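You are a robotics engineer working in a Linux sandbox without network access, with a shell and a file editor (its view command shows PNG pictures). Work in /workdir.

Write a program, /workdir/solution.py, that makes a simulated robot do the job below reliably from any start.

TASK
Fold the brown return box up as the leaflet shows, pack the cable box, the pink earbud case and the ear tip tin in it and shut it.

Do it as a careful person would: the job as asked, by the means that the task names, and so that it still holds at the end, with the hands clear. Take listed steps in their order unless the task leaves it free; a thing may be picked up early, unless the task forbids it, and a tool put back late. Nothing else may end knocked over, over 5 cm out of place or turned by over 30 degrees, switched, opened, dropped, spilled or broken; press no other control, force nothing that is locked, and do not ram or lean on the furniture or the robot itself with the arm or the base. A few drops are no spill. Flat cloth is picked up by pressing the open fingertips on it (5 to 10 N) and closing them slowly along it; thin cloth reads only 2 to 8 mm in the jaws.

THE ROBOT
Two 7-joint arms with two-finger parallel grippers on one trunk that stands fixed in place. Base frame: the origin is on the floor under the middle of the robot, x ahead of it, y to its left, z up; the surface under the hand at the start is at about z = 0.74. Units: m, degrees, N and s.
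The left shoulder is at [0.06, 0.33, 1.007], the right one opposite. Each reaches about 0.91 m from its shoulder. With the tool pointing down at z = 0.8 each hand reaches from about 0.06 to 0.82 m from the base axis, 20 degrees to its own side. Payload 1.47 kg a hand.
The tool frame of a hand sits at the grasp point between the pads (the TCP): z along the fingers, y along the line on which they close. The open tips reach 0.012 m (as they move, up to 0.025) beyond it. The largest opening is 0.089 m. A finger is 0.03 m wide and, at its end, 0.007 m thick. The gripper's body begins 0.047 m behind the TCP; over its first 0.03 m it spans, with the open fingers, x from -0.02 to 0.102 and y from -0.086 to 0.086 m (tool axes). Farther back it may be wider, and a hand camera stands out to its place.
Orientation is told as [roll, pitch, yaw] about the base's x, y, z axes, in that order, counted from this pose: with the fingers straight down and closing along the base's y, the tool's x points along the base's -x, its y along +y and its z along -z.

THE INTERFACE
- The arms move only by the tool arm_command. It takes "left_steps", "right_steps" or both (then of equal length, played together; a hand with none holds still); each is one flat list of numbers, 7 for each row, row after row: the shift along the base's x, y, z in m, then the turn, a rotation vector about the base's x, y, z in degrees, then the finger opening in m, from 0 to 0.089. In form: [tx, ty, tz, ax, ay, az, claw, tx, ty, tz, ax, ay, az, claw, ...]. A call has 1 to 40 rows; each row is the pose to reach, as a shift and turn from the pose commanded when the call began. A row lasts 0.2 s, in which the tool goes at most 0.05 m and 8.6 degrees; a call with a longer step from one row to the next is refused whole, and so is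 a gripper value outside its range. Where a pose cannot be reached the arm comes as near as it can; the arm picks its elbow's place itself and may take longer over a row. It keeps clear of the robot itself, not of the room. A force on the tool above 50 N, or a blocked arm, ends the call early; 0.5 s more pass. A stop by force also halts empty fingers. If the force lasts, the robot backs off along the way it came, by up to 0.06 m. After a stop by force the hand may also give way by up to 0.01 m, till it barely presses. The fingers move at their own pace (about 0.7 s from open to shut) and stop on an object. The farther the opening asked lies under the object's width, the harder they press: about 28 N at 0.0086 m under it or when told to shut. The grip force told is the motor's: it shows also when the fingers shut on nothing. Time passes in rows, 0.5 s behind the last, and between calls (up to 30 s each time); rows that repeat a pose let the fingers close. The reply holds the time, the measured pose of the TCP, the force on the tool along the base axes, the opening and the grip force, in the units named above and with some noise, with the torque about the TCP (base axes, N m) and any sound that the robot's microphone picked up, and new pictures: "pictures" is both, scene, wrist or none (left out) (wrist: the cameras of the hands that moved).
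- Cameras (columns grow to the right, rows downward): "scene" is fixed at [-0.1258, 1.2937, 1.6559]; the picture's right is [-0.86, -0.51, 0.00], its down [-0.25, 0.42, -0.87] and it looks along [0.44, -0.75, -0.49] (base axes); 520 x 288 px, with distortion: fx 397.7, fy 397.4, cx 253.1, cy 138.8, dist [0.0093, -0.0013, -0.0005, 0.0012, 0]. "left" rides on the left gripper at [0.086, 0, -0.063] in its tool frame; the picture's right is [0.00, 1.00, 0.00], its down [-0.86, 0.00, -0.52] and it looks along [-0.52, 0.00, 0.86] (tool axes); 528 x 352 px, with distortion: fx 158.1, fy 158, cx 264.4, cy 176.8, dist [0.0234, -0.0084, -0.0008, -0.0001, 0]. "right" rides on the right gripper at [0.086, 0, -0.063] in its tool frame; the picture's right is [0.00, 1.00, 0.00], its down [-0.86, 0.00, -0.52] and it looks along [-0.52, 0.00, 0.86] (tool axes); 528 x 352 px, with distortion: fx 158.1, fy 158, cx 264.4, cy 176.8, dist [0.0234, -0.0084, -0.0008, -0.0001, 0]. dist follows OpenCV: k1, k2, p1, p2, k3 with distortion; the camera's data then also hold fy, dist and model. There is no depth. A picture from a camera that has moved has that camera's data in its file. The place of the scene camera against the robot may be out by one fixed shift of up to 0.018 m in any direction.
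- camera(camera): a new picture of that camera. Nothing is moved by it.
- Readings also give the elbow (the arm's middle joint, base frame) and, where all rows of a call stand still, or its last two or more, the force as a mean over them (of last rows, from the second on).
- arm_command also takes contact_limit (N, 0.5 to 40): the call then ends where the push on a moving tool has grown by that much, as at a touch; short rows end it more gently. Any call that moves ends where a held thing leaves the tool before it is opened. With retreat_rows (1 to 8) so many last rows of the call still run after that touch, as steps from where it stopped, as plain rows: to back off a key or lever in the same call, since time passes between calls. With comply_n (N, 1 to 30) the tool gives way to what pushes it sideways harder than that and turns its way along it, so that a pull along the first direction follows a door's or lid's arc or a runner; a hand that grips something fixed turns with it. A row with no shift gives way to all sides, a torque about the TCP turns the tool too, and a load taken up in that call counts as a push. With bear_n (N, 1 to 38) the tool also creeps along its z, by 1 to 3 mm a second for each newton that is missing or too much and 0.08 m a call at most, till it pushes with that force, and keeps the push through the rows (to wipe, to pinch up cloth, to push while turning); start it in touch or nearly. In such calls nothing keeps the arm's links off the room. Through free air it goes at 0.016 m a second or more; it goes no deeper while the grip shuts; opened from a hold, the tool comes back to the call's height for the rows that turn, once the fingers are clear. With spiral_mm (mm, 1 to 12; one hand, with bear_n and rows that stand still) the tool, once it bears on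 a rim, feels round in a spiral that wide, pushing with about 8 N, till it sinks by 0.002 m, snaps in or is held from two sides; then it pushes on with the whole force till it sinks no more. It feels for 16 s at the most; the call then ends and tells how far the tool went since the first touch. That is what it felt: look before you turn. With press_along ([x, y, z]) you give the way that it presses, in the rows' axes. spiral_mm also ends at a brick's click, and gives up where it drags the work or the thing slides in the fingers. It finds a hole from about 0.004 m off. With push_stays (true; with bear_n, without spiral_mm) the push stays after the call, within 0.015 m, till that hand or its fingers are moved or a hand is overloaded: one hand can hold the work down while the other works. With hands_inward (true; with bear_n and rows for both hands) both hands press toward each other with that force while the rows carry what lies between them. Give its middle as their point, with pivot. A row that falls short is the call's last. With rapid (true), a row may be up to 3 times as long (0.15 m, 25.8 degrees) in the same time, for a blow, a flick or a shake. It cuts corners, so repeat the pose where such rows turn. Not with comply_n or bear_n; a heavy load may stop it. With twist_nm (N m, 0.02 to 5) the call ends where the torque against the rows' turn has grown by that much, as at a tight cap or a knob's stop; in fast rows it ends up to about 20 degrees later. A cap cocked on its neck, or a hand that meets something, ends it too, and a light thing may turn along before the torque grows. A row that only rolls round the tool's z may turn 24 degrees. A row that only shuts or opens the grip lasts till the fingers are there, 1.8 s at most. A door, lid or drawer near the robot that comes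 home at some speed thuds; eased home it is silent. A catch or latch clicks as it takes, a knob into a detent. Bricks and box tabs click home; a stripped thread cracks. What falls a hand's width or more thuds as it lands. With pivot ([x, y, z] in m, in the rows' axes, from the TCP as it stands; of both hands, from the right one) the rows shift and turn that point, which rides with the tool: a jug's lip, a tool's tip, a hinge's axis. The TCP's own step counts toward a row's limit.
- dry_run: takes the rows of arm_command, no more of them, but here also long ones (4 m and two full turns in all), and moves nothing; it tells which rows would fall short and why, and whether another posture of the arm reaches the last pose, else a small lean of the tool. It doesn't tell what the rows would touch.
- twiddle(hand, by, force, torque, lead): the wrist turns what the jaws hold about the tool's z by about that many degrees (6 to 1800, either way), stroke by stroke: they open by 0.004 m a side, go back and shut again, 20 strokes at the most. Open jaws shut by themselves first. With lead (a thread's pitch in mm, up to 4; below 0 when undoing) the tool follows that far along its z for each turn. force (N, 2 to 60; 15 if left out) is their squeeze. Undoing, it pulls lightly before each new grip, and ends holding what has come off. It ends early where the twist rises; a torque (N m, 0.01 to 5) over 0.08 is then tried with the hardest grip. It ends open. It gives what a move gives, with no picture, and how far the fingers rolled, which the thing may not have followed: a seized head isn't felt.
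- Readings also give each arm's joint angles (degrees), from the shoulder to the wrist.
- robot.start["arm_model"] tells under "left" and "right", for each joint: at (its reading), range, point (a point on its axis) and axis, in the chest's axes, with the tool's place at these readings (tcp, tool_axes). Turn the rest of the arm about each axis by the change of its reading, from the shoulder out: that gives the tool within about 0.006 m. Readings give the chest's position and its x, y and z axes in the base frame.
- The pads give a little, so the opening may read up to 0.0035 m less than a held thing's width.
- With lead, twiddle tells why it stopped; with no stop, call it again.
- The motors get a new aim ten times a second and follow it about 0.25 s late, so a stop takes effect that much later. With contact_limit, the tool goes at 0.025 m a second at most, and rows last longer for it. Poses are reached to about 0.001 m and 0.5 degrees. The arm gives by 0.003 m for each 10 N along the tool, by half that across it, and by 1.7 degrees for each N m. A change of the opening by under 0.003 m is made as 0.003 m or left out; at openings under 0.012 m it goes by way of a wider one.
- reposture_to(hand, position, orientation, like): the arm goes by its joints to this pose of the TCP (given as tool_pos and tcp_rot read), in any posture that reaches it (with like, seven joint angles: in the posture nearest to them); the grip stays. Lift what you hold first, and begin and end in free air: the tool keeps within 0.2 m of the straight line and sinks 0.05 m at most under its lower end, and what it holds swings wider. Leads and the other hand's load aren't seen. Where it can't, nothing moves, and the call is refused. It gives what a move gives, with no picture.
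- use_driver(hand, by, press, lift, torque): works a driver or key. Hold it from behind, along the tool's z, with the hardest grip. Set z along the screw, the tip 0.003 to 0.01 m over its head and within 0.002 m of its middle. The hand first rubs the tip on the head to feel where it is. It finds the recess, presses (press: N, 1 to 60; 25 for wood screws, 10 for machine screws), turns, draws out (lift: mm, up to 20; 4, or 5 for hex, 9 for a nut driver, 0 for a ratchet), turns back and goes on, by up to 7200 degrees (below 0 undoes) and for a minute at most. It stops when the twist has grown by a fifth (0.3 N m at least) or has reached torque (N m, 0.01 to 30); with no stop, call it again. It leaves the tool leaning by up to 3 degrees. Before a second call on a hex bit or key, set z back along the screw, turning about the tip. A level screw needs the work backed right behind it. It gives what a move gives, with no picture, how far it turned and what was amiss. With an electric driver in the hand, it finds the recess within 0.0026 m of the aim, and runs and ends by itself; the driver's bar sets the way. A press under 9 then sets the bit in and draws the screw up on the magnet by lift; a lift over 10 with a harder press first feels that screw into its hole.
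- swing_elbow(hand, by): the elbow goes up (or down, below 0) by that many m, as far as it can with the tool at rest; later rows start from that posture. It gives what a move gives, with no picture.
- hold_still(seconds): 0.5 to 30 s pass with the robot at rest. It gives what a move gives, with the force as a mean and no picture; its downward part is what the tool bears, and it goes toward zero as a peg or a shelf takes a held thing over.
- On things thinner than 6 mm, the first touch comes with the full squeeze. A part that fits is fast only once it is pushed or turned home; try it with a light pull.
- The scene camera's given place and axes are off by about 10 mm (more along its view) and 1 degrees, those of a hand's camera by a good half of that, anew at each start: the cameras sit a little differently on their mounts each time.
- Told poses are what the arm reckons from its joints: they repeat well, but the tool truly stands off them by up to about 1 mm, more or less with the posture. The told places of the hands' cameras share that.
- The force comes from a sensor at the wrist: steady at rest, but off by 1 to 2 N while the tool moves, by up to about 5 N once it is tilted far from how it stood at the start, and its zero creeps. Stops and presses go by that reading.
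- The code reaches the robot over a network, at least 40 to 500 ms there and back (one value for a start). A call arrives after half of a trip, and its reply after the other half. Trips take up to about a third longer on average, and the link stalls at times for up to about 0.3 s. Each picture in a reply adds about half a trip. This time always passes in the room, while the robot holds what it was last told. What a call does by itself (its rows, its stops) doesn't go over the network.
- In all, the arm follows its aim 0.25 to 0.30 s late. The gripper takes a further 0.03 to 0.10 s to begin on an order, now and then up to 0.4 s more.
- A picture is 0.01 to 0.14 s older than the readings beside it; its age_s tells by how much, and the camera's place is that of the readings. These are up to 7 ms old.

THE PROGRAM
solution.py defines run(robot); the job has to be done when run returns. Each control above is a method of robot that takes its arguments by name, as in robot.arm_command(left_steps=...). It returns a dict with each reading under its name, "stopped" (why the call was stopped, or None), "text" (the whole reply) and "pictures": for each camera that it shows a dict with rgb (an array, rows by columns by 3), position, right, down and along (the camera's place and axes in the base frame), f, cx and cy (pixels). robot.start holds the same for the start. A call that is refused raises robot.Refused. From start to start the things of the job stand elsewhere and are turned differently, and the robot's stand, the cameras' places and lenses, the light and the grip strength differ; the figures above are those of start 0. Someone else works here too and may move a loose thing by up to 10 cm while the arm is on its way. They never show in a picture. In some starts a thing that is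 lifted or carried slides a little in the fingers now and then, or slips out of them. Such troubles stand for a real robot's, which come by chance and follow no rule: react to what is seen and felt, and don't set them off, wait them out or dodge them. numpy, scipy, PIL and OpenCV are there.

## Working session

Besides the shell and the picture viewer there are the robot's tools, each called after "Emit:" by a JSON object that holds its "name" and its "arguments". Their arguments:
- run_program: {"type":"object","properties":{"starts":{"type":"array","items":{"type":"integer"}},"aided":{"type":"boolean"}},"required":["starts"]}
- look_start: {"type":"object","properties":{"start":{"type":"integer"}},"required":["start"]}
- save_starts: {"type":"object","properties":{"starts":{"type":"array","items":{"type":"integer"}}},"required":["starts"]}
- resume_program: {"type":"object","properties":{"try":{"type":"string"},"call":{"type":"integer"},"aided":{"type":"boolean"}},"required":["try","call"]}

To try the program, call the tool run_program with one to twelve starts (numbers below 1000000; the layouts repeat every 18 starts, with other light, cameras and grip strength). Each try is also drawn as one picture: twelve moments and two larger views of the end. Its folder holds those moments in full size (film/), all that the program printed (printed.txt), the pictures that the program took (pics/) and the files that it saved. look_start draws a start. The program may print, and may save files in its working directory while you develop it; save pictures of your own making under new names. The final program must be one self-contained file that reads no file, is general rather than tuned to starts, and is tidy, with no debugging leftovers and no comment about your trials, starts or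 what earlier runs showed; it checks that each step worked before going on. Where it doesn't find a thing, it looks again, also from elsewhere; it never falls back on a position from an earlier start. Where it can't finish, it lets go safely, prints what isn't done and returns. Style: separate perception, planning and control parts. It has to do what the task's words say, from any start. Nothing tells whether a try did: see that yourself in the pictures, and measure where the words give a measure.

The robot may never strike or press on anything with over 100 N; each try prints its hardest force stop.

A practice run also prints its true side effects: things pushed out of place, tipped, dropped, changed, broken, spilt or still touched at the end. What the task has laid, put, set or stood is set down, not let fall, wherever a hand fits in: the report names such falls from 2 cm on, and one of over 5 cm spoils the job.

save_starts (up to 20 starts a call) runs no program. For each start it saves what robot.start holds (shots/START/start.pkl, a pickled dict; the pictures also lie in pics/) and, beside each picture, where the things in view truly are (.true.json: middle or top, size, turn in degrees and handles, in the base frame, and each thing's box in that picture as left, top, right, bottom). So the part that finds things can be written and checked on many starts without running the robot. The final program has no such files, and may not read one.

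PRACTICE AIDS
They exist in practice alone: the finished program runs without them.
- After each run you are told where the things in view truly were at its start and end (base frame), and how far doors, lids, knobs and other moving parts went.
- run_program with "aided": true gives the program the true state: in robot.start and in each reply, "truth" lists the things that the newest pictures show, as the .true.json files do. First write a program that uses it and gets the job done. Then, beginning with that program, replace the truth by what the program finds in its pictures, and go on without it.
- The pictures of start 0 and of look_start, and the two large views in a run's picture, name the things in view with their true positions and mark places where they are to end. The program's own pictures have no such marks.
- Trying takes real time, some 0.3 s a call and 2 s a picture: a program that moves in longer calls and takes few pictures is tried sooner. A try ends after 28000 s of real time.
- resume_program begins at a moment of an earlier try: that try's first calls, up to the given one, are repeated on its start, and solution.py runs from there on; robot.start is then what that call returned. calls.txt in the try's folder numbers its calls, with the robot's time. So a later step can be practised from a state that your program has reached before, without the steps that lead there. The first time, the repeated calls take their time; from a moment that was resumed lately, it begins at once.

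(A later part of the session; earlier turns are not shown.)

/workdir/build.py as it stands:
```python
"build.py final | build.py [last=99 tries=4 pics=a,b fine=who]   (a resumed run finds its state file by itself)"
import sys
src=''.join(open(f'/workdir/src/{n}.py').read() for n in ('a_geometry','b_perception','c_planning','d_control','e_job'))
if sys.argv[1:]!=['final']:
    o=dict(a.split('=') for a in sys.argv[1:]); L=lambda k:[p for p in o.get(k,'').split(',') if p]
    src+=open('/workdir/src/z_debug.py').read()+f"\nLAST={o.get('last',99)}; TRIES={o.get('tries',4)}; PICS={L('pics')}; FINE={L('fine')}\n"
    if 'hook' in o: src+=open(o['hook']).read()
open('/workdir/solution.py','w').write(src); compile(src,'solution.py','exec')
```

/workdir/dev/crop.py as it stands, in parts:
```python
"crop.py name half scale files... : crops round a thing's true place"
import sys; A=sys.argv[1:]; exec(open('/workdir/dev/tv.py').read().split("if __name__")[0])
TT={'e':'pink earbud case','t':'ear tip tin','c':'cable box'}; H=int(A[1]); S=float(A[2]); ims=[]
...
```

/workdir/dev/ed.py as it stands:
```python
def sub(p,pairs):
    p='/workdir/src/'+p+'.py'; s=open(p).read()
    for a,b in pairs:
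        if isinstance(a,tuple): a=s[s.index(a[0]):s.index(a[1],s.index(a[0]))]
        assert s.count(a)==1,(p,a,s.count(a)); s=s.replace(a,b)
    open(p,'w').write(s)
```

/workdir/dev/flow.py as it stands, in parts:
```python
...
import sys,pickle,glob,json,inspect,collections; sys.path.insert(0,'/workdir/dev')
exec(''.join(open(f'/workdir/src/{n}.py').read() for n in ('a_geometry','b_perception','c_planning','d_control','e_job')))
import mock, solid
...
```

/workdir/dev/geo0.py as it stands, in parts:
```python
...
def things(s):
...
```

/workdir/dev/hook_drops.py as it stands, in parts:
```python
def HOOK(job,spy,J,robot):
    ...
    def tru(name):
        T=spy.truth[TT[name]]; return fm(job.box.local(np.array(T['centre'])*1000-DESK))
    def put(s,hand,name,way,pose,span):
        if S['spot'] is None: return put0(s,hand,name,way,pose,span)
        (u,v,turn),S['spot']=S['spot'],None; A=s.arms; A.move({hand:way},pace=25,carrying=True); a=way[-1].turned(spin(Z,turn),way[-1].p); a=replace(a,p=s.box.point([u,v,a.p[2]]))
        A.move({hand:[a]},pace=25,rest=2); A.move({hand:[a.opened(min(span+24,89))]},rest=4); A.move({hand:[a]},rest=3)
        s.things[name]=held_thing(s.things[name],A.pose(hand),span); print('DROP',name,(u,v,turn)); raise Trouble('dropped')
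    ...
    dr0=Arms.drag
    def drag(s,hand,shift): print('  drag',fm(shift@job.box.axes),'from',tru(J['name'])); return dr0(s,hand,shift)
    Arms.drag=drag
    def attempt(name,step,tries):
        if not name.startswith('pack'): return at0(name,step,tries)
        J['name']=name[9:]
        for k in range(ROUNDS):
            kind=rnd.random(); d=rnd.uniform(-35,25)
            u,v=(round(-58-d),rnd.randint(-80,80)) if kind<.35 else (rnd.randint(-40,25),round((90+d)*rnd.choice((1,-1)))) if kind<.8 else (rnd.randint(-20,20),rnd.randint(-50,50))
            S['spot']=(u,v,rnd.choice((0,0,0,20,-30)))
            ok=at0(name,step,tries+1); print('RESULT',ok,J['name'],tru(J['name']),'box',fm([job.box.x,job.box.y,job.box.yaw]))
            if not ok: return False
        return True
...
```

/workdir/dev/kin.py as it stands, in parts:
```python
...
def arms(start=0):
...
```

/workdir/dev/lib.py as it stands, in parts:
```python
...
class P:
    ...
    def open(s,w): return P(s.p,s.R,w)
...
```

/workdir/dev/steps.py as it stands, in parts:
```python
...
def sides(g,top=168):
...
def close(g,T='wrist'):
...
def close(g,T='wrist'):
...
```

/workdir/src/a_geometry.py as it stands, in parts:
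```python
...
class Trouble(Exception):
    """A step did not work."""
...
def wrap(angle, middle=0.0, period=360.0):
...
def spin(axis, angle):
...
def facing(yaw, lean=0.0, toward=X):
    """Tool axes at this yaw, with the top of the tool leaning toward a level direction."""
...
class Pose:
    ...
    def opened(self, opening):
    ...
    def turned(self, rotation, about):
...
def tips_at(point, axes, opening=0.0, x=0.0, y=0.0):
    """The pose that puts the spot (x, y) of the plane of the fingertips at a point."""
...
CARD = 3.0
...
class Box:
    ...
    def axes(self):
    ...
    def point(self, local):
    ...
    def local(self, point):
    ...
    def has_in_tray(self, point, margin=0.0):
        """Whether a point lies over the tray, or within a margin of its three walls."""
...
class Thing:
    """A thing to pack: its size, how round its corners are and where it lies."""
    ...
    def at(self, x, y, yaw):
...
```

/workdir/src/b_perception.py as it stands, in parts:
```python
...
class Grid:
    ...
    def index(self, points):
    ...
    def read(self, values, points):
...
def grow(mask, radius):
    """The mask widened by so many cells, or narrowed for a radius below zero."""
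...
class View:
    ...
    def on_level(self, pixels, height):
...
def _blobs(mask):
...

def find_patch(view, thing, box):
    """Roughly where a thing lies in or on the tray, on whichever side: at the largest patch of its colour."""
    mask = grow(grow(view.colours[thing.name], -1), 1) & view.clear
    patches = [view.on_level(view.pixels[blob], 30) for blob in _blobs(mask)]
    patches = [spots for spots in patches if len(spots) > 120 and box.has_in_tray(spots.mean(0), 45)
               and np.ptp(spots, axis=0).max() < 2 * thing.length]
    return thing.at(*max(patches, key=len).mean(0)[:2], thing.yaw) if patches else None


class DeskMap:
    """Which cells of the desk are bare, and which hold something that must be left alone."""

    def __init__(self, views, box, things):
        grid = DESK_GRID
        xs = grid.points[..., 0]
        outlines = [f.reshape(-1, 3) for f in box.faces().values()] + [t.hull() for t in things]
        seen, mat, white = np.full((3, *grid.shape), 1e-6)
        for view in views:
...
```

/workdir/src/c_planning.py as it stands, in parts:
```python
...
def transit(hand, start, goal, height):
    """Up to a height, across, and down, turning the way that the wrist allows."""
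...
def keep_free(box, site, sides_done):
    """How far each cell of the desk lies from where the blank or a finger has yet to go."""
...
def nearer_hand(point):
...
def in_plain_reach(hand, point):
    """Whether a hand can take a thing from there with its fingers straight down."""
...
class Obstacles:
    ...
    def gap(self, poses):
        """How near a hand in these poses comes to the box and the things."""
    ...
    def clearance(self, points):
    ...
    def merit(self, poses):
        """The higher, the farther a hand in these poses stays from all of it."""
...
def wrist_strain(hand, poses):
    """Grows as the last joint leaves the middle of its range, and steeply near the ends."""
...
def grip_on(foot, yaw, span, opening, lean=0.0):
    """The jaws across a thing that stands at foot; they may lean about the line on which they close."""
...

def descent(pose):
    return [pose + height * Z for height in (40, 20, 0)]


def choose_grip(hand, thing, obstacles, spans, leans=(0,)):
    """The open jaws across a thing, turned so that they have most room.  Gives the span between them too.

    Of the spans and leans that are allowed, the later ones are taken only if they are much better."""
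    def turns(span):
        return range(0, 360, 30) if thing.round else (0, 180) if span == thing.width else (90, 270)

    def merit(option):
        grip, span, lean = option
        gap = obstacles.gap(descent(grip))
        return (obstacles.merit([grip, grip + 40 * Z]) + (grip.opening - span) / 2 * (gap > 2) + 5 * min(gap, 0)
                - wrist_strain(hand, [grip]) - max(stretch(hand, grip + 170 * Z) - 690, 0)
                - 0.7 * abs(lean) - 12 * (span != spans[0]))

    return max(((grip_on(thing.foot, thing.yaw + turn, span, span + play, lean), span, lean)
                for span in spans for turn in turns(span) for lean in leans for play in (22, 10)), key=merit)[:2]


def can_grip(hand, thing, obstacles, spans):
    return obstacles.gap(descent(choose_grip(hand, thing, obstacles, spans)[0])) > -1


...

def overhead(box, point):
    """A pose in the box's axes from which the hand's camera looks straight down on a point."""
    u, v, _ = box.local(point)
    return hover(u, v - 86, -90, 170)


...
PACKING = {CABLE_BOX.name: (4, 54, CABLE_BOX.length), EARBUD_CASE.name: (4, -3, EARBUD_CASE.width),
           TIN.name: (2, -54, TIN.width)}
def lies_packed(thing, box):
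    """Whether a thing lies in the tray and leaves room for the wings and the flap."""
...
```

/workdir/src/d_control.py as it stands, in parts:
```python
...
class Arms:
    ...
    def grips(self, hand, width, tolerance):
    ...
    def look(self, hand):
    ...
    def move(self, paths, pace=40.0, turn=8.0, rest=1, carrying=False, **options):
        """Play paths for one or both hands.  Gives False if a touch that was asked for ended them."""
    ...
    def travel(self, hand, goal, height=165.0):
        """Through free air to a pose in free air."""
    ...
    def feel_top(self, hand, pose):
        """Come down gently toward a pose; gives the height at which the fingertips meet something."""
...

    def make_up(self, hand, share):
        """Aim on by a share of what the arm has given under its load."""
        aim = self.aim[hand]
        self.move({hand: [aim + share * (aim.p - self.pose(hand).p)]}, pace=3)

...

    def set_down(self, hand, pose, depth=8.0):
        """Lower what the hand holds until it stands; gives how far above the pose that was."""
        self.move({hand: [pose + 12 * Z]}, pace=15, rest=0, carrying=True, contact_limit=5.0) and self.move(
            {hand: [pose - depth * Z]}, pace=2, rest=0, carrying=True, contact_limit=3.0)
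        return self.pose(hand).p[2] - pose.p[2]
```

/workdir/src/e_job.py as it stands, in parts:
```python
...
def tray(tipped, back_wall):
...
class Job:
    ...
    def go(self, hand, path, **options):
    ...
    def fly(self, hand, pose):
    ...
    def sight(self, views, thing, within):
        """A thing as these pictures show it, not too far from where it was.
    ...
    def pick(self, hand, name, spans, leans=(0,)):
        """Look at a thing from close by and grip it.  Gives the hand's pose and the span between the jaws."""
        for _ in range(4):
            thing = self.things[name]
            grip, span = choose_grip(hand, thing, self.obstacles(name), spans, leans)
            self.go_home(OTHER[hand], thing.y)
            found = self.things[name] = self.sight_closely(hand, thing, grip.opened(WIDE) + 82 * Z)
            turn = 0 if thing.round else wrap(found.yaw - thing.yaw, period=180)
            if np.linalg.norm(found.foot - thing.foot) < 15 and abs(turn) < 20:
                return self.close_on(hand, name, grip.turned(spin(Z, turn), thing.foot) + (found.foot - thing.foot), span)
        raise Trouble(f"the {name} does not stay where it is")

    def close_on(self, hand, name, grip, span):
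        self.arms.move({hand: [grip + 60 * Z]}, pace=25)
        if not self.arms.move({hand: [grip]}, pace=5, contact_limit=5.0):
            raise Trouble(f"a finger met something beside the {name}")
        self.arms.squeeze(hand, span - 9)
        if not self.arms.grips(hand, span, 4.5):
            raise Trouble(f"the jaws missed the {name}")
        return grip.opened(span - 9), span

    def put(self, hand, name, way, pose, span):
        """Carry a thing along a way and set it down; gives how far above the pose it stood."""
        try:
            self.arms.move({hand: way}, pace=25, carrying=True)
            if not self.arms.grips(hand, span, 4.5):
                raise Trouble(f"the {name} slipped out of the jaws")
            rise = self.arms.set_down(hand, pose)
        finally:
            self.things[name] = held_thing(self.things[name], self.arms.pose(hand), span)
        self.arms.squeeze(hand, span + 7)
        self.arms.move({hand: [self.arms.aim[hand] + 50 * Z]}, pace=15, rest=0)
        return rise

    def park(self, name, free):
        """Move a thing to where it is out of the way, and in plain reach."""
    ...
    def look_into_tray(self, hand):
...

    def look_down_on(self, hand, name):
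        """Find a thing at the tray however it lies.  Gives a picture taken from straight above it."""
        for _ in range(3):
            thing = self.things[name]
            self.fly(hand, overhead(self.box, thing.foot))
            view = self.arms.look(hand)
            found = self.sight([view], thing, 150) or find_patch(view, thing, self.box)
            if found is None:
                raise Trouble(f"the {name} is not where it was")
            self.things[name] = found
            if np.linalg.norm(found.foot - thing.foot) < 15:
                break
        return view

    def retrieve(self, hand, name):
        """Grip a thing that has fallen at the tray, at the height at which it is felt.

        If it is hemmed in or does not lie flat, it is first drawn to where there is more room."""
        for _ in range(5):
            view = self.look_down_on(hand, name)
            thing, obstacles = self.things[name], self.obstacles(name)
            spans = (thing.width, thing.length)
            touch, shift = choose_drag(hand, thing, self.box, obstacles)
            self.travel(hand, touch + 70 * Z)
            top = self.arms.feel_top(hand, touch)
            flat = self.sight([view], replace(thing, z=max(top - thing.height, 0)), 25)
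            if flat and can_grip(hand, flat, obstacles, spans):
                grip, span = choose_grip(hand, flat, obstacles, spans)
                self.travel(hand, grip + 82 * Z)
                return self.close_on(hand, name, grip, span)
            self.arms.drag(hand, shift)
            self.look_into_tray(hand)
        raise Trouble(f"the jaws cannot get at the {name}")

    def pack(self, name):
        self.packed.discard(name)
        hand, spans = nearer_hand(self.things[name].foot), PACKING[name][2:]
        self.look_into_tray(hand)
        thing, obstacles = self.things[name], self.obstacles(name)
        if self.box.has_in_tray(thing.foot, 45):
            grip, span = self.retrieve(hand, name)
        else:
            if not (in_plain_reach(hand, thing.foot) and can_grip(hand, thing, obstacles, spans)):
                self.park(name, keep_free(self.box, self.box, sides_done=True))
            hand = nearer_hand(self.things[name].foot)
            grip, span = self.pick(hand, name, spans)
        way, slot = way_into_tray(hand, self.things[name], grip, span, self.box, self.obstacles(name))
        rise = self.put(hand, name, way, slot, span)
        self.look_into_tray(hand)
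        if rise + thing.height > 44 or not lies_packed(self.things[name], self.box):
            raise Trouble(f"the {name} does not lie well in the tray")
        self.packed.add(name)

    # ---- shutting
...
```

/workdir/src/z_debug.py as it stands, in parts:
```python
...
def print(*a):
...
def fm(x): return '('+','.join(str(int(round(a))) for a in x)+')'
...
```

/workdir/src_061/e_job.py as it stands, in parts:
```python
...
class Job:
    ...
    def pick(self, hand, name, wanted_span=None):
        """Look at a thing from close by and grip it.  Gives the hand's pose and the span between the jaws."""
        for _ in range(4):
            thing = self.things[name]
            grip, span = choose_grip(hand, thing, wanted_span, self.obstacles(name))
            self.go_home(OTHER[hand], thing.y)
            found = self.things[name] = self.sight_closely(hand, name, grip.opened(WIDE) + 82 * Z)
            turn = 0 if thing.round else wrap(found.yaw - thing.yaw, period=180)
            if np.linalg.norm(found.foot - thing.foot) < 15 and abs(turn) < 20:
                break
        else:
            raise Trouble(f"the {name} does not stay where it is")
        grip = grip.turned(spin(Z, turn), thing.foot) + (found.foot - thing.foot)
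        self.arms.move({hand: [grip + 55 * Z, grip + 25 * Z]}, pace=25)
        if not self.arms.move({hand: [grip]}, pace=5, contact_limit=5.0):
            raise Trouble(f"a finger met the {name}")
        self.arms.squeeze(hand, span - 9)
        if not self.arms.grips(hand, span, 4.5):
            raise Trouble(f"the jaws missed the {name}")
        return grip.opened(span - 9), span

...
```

View /workdir/v/f.png

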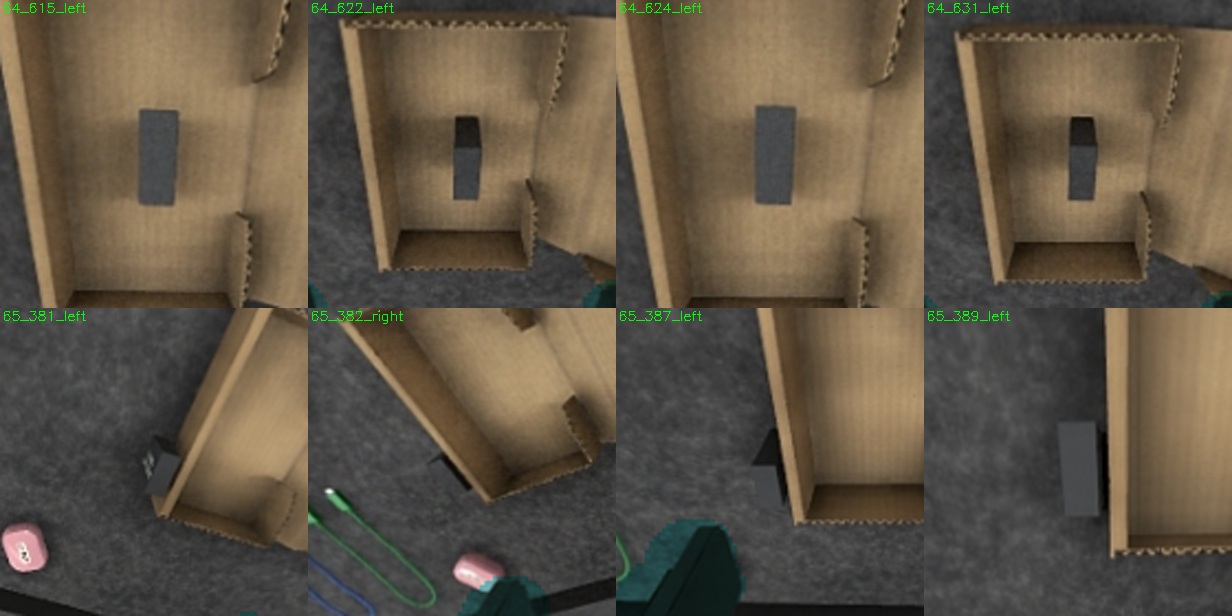

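```bash
cd /workdir && python3 - <<'E'
exec(open('dev/ed.py').read())
sub('b_perception',[(('def find_patch(','class DeskMap:'),'''def find_block(view, thing, box, top):
    """A thing at the tray that may stand on any side, as a block: from its colour, seen from above, and its top."""
    mask = grow(grow(view.colours[thing.name], -1), 1) & view.clear
    patches = [view.on_level(view.pixels[blob], top) for blob in _blobs(mask)]
    patches = [spots for spots in patches if len(spots) > 120 and box.has_in_tray(spots.mean(0), 45)
               and np.ptp(spots, axis=0).max() < 2 * thing.length]
    if not patches:
        return None
    (x, y), sides, yaw = cv2.minAreaRect(max(patches, key=len)[:, :2].astype(np.float32))
    base = max(top - thing.length, 0)
    return Thing(thing.name, max(sides), min(sides), top - base, 0, x, y, yaw + 90 * (sides[0] < sides[1]), base)


''')])
sub('c_planning',[
(('def descent(','def choose_grip('),'''def grip_gap(grip, span, obstacles):
    """The least room that the fingers have while they come down and close."""
    return obstacles.gap([grip + 40 * Z, grip + 20 * Z, grip, grip.opened(span)])


'''),
("        gap = obstacles.gap(descent(grip))\n","        gap = grip_gap(grip, span, obstacles)\n"),
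("    return max(((grip_on(thing.foot, thing.yaw + turn,","    foot = thing.foot + max(thing.height - 30, 0) * Z\n    return max(((grip_on(foot, thing.yaw + turn,"),
(('def can_grip(','def overhead('),'''def choose_touch(hand, thing, box, obstacles):
    """Shut fingers on top of a thing that lies at the tray."""
    return max((tips_at(thing.foot + thing.height * Z, facing(box.yaw + turn)) for turn in range(0, 360, 90)),
               key=lambda pose: obstacles.merit([pose]) - wrist_strain(hand, [pose]))


def choose_tilt(hand, block, grip, box, obstacles):
    """How to set a thing that stands on edge down in the tray: tilted so far that it falls flat when let go."""
    def option(v, turn, way):
        foot = box.point([-22 * way, v, CARD])
        upright = grip.turned(spin(Z, box.yaw + turn - block.yaw), block.foot) + (foot - block.foot)
        pose = upright.turned(spin(box.axes[:, 1], 35 * way), foot)
        room = obstacles.clearance(box.point([(u, v, 15) for u in (0, 15)]))
        return pose, min(room, 45) + obstacles.merit([pose]) - wrist_strain(hand, [pose])

    return max((option(v, turn, way) for v in range(-55, 56, 11) for turn in (90, 270) for way in (1, -1)),
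               key=lambda choice: choice[1])[0]


'''),
])
sub('d_control',[(('    def drag(','    def make_up('),''),
('''    def set_down(self, hand, pose, depth=8.0):
        """Lower what the hand holds until it stands; gives how far above the pose that was."""
        self.move({hand: [pose + 12 * Z]}, pace=15, rest=0, carrying=True, contact_limit=5.0) and self.move(
            {hand: [pose - depth * Z]}, pace=2, rest=0, carrying=True, contact_limit=3.0)
''','''    def set_down(self, hand, pose, depth=20.0):
        """Lower what the hand holds until it stands; gives how far above the pose that was."""
        if self.move({hand: [pose + 12 * Z]}, pace=15, rest=0, carrying=True, contact_limit=5.0):
            self.move({hand: [pose - depth * Z]}, pace=2, rest=0, carrying=True, contact_limit=3.0)
''')])
sub('d_control',[("def set_down(self, hand, pose, depth=20.0)","def set_down(self, hand, pose, depth=8.0)")])
sub('e_job',[
("                return self.close_on(hand, name, grip.turned(spin(Z, turn), thing.foot) + (found.foot - thing.foot), span)\n",
 "                grip = grip.turned(spin(Z, turn), thing.foot) + (found.foot - thing.foot)\n                return self.close_on(hand, name, grip, span), span\n"),
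("    def close_on(self, hand, name, grip, span):\n","    def close_on(self, hand, name, grip, span, tolerance=4.5):\n"),
('''        if not self.arms.grips(hand, span, 4.5):
            raise Trouble(f"the jaws missed the {name}")
        return grip.opened(span - 9), span
''','''        if not self.arms.grips(hand, span, tolerance):
            raise Trouble(f"the jaws missed the {name}")
        return grip.opened(span - 9)
'''),
("    def put(self, hand, name, way, pose, span):","    def put(self, hand, name, way, pose, span, depth=8.0):"),
("rise = self.arms.set_down(hand, pose)\n","rise = self.arms.set_down(hand, pose, depth)\n"),
("self.arms.move({hand: [self.arms.aim[hand] + 50 * Z]}, pace=15, rest=0)\n        return rise","self.arms.move({hand: [self.arms.aim[hand] - 50 * pose.axes[:, 2]]}, pace=15, rest=0)\n        return rise"),
(('    def look_down_on(','        way, slot = way_into_tray'),'''    def look_down_on(self, hand, name):
        """Find a thing at the tray however it lies.  Gives a picture taken from straight above it."""
        for _ in range(3):
            thing = self.things[name]
            self.fly(hand, overhead(self.box, thing.foot))
            view = self.arms.look(hand)
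            found = self.sight([view], thing, 150) or find_block(view, thing, self.box, 40)
            if found is None:
                raise Trouble(f"the {name} is not where it was")
            self.things[name] = thing.at(found.x, found.y, found.yaw)
            if np.hypot(found.x - thing.x, found.y - thing.y) < 15:
                break
        return view

    def retrieve(self, hand, name):
        """Grip a thing that has fallen at the tray, at the height at which it is felt; one on edge is laid flat first.

        Gives the hand's pose and the span, or None for a thing that lies packed where the jaws cannot get at it."""
        for _ in range(3):
            view = self.look_down_on(hand, name)
            thing, obstacles = self.things[name], self.obstacles(name)
            touch = choose_touch(hand, thing, self.box, obstacles)
            self.travel(hand, touch + 70 * Z)
            top = self.arms.feel_top(hand, touch)
            flat = self.sight([view], replace(thing, z=max(top - thing.height, 0)), 25)
            shape = flat or find_block(view, thing, self.box, top)
            if shape is None:
                raise Trouble(f"it is not clear how the {name} lies")
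            grip, span = choose_grip(hand, shape, obstacles, (shape.width, shape.length))
            self.travel(hand, grip + 82 * Z)
            if flat and top < 45 and lies_packed(flat, self.box) and grip_gap(grip, span, obstacles) < -3:
                return None
            if flat:
                return self.close_on(hand, name, grip, span), span
            grip = self.close_on(hand, name, grip, span, tolerance=8)
            tilted = choose_tilt(hand, shape, grip, self.box, obstacles)
            way = transit(hand, grip, tilted + 45 * Z, grip.p[2] + 70)
            self.put(hand, name, way, tilted, self.arms.pose(hand).opening, depth=22)
            self.look_into_tray(hand)
        raise Trouble(f"the {name} does not lie flat")

    def fetch(self, name):
        """Grip a thing that lies on the desk.  Gives the hand, its pose and the span between the jaws."""
        thing, spans, obstacles = self.things[name], PACKING[name][2:], self.obstacles(name)
        hand = nearer_hand(thing.foot)
        if not in_plain_reach(hand, thing.foot) or grip_gap(*choose_grip(hand, thing, obstacles, spans), obstacles) < -2:
            self.park(name, keep_free(self.box, self.box, sides_done=True))
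            hand = nearer_hand(self.things[name].foot)
        return hand, self.pick(hand, name, spans)

    def pack(self, name):
        self.packed.discard(name)
        hand = nearer_hand(self.things[name].foot)
        self.look_into_tray(hand)
        if self.box.has_in_tray(self.things[name].foot, 45):
            hold = self.retrieve(hand, name)
        else:
            hand, hold = self.fetch(name)
        if hold:
            self.lay_in_tray(hand, name, *hold)
        self.packed.add(name)

    def lay_in_tray(self, hand, name, grip, span):
'''),
('''        if rise + thing.height > 44 or not lies_packed(self.things[name], self.box):
            raise Trouble(f"the {name} does not lie well in the tray")
        self.packed.add(name)
''','''        if rise + self.things[name].height > 44 or not lies_packed(self.things[name], self.box):
            raise Trouble(f"the {name} does not lie well in the tray")
'''),
])
s=open('dev/hook_drops.py').read()
s=s.replace("def put(s,hand,name,way,pose,span):","def put(s,hand,name,way,pose,span,depth=8):").replace("if S['spot'] is None: return put0(s,hand,name,way,pose,span)","if S['spot'] is None or depth>8: return put0(s,hand,name,way,pose,span,depth)")
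s=s[:s.index("    dr0=")]+'''    cg0=choose_grip
    def cg(hand,thing,ob,*a):
        g,sp=cg0(hand,thing,ob,*a)
        if job.box.has_in_tray(thing.foot,45): print('  grip',fm([thing.length,thing.width,thing.height]),'at',fm(job.box.local(thing.foot)),f'yaw {wrap(thing.yaw-job.box.yaw,0,180):.0f} span {sp:.0f}+{g.opening-sp:.0f} gap {grip_gap(g,sp,ob):.0f} truly',tru(thing.name))
        return g,sp
    globals()['choose_grip']=cg
'''+s[s.index("    def attempt("):]
open('dev/hook_drops.py','w').write(s)
E
python3 build.py tries=2 hook=dev/hook_drops.py; python3 dev/flow.py 0 4 | tail -5
```

```text
raise the back wall      gap 86 (4, travel)  max 643 (0, r)  min 408 (0, l) x 430 0 box -9 (0, r, swing_tray) roll 45 (4, l, travel)
pack the cable box       gap 130 (4, travel)  max 689 (0, r)  min 213 (4, r) x 270 4 box 3 (4, r, squeeze) roll 55 (4, r, put)
pack the earbud case     gap 95 (4, travel)  max 622 (0, r)  min 278 (4, l) x 296 4 box 30 (0, l, put) roll -65 (0, l, put)
pack the ear tip tin     gap 123 (4, travel)  max 690 (0, r)  min 237 (4, r) x 270 4 box 10 (4, r, put) roll 55 (4, r, put)
shut the lid             gap 29 (0, shut_lid)  max 638 (0, l)  min 408 (0, l) x 430 0 box -34 (0, r, shut_lid) roll 119 (4, l, shut_lid)
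```

Emit:
{"name": "resume_program", "arguments": {"try": "061_start64", "call": 272, "aided": true}}

```text
start 64: the program ran to its end; ended at 1043 s after 193 calls; force stops 0; side effects: return box left side is still touched; picture: runs/064_start64/film.png
truly, at the start (base frame, m): brown return box middle [0.487, 0.007, 0.741], turned -72.0 degrees; cable box middle [0.381, -0.27, 0.749], turned 175.0 degrees; brown return box inside top [0.489, 0.007, 0.743], turned -72.0 degrees; pink earbud case middle [0.428, 0.248, 0.751], turned -151.0 degrees; ear tip tin middle [0.67, -0.169, 0.748], turned -50.0 degrees; brown return box left side middle [0.451, 0.118, 0.741], turned to 0.0 degrees (shut 90.0, open 0.0); brown return box left front ear middle [0.368, 0.091, 0.741], turned to -0.0 degrees (shut 90.0, open 0.0); brown return box left back ear middle [0.533, 0.144, 0.741], turned to 0.0 degrees (shut 90.0, open 0.0); brown return box right side middle [0.523, -0.104, 0.741], turned to 0.0 degrees (shut 90.0, open 0.0); brown return box right front ear middle [0.44, -0.131, 0.741], turned to -0.0 degrees (shut 90.0, open 0.0); brown return box front wall middle [0.405, -0.02, 0.741], turned to -0.0 degrees (shut 90.0, open 0.0); brown return box back wall middle [0.57, 0.034, 0.741], turned to -0.0 degrees (shut 90.0, open 0.0); brown return box left lid wing middle [0.618, 0.16, 0.741], turned to 0.0 degrees (shut 90.0, open 0.0); brown return box right back ear middle [0.605, -0.077, 0.741], turned to 0.0 degrees (shut 90.0, open 0.0); brown return box wall top middle [0.378, -0.029, 0.741], turned to -0.0 degrees (shut 90.0, open 0.0); brown return box inner wall middle [0.351, -0.037, 0.741], turned to -0.0 degrees (shut 90.0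, open 0.0)
truly, at the end (base frame, m): brown return box middle [0.503, 0.026, 0.741], turned -179.0 degrees; cable box middle [0.557, 0.017, 0.752], turned -89.0 degrees; brown return box inside top [0.503, 0.025, 0.743], turned -179.0 degrees; pink earbud case middle [0.556, 0.054, 0.768], turned -119.0 degrees; brown return box left side middle [0.594, 0.027, 0.767], turned to 91.3 degrees (shut 90.0, open 0.0); brown return box wall top middle [0.502, 0.085, 0.792], turned to 84.8 degrees (shut 90.0, open 0.0); brown return box inner wall middle [0.502, 0.081, 0.768], turned to 94.3 degrees (shut 90.0, open 0.0); brown return box front wall middle [0.502, 0.088, 0.767], turned to 89.5 degrees (shut 90.0, open 0.0); brown return box left back ear middle [0.566, -0.031, 0.766], turned to 90.1 degrees (shut 90.0, open 0.0); brown return box right front ear middle [0.44, 0.084, 0.766], turned to 89.6 degrees (shut 90.0, open 0.0); brown return box back wall middle [0.504, -0.055, 0.757], turned to 38.2 degrees (shut 90.0, open 0.0); brown return box lid flap middle [0.505, -0.161, 0.862], turned to 59.8 degrees (shut 90.0, open 0.0); brown return box right back ear middle [0.441, -0.032, 0.766], turned to 90.8 degrees (shut 90.0, open 0.0); brown return box right side middle [0.412, 0.025, 0.767], turned to 91.3 degrees (shut 90.0, open 0.0); brown return box left lid wing middle [0.59, -0.109, 0.823], turned to 94.5 degrees (shut 90.0, open 0.0); brown return box lid middle [0.504, -0.119, 0.807], turned to -0.4 degrees (shut 90.0, open 0.0)
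truly, parts that move: brown return box left side turns from 90 (shut) to 0 (open) degrees: 0 at the start, 0 to 91.4 on the way, 91.3 at the end; brown return box left front ear turns from 90 (shut) to 0 (open) degrees: -0 at the start, -0 to -0 on the way, -0 at the end; brown return box left back ear turns from 90 (shut) to 0 (open) degrees: 0 at the start, 0 to 90.2 on the way, 90.1 at the end; brown return box right side turns from 90 (shut) to 0 (open) degrees: 0 at the start, 0 to 91.3 on the way, 91.3 at the end; brown return box right front ear turns from 90 (shut) to 0 (open) degrees: -0 at the start, -0 to 89.6 on the way, 89.6 at the end; brown return box front wall turns from 90 (shut) to 0 (open) degrees: -0 at the start, -0 to 89.5 on the way, 89.5 at the end; brown return box back wall turns from 90 (shut) to 0 (open) degrees: -0 at the start, -0 to 38.4 on the way, 38.2 at the end; brown return box left lid wing turns from 90 (shut) to 0 (open) degrees: 0 at the start, 0 to 94.5 on the way, 94.5 at the end
```

```bash
cd /workdir; cat > dl.sh <<'E'
for d in "$@"; do echo == $d; grep -a -v -E 'see . q|travel|withdraw|sweep_views|None $|(put|close_on):[0-9]* . w[0-9.]* *$|note_things|retrieve' $d/out.txt | cut -c1-120 | uniq; done
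E
sh dl.sh runs/064*; python3 dev/crop.py e 70 2.2 $(ls runs/064*/view_* | tail -4)
```

```text
== runs/064_start64
resumed 061_start64/state_13.pkl 1
[13] pack the cable box call 272 t=0 cpu=0 (502,24,-90) (-4,6,2) (25,13,-5)
  #278 sight_closely cable box (382,-424,176) err(-1,0,1)
DROP cable box (-33, -26, 0)
pack the cable box: dropped
  #304 feel_top 55.5
  grip (40,39,55) at (-30,-27,0) yaw 0 span 39+22 gap 7 truly (-29,-26,31)
  #312 set_down 8.9
  #320 look_down_on cable box (492,32,-155) err(0,-2,-1)
  #322 feel_top 21.7
  grip (56,40,18) at (-8,-10,4) yaw -64 span 56+22 gap 11 truly (-10,-10,12)
  #330 set_down 1.1
RESULT True cable box (3,54,12) box (502,24,-90)
  #341 look_down_on cable box (556,20,89) err(0,-1,0)
  #343 feel_top 21.9
  grip (56,40,18) at (4,54,4) yaw -0 span 56+10 gap 0 truly (3,53,12)
DROP cable box (-27, -33, -30)
pack the cable box: dropped
  #370 feel_top 64.1
  grip (44,40,56) at (-25,-32,8) yaw -25 span 40+10 gap 1 truly (-26,-36,34)
  #378 set_down 12.9
  #386 look_down_on cable box (499,37,-173) err(-1,0,0)
  #388 feel_top 21.6
  grip (56,40,18) at (-13,-4,4) yaw -83 span 56+22 gap 19 truly (-13,-3,12)
  #396 set_down 0.8
RESULT True cable box (6,55,12) box (502,26,-90)
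  #407 look_down_on cable box (555,18,89) err(-2,-2,-1)
  #409 feel_top 21.9
  grip (56,40,18) at (9,53,4) yaw -2 span 56+10 gap -3 truly (6,55,12)
RESULT True cable box (6,55,12) box (502,26,-90)
[14] pack the earbud case call 411 t=929 cpu=13 (502,26,-90) (36,-5,3) (33,-22,-8)
  #417 sight_closely earbud case (427,247,29) err(-1,-1,0)
DROP earbud case (-45, 56, 0)
pack the earbud case: dropped
  #438 look_down_on earbud case (554,52,59) err(-2,-2,-1)
  #440 feel_top 51.1
  grip (49,43,51) at (-25,52,0) yaw -20 span 43+10 gap 1 truly (-27,54,28)
  #444 close_on:518 L e(0,1,16)  touch
pack the earbud case: a finger met something beside the earbud case
  #459 look_down_on earbud case (554,51,240) err(-2,-3,-1)
  #461 feel_top 51.9
  grip (58,44,23) at (-24,53,29) yaw -30 span 44+10 gap -3 truly (-27,54,28)
  #465 close_on:518 L e(1,0,16)  touch
pack the earbud case: a finger met something beside the earbud case
RESULT False earbud case (-27,54,28) box (502,27,-90)
FAILED pack the earbud case
```

View /workdir/v/f.png

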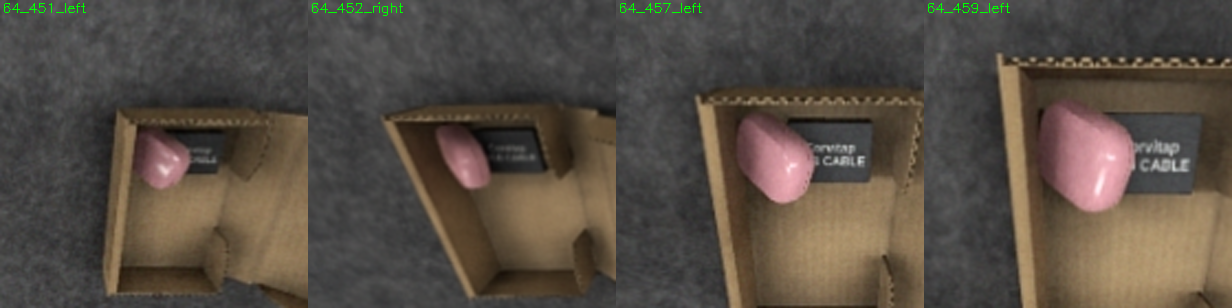

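```bash
cd /workdir && wc -l src/*.py && cat build.py && awk 'length>120{print FILENAME": "FNR": "length}' src/[a-e]*.py
```

```text
   282 src/a_geometry.py
   434 src/b_perception.py
   508 src/c_planning.py
   156 src/d_control.py
   683 src/e_job.py
   117 src/z_debug.py
  2180 total
"build.py final | build.py [last=99 tries=4 pics=a,b fine=who]   (a resumed run finds its state file by itself)"
import sys
src=''.join(open(f'/workdir/src/{n}.py').read() for n in ('a_geometry','b_perception','c_planning','d_control','e_job'))
if sys.argv[1:]!=['final']:
    o=dict(a.split('=') for a in sys.argv[1:]); L=lambda k:[p for p in o.get(k,'').split(',') if p]
    src+=open('/workdir/src/z_debug.py').read()+f"\nLAST={o.get('last',99)}; TRIES={o.get('tries',4)}; PICS={L('pics')}; FINE={L('fine')}\n"
    if 'hook' in o: src+=open(o['hook']).read()
open('/workdir/solution.py','w').write(src); compile(src,'solution.py','exec')
src/b_perception.py: 270: 124
src/e_job.py: 608: 121
```

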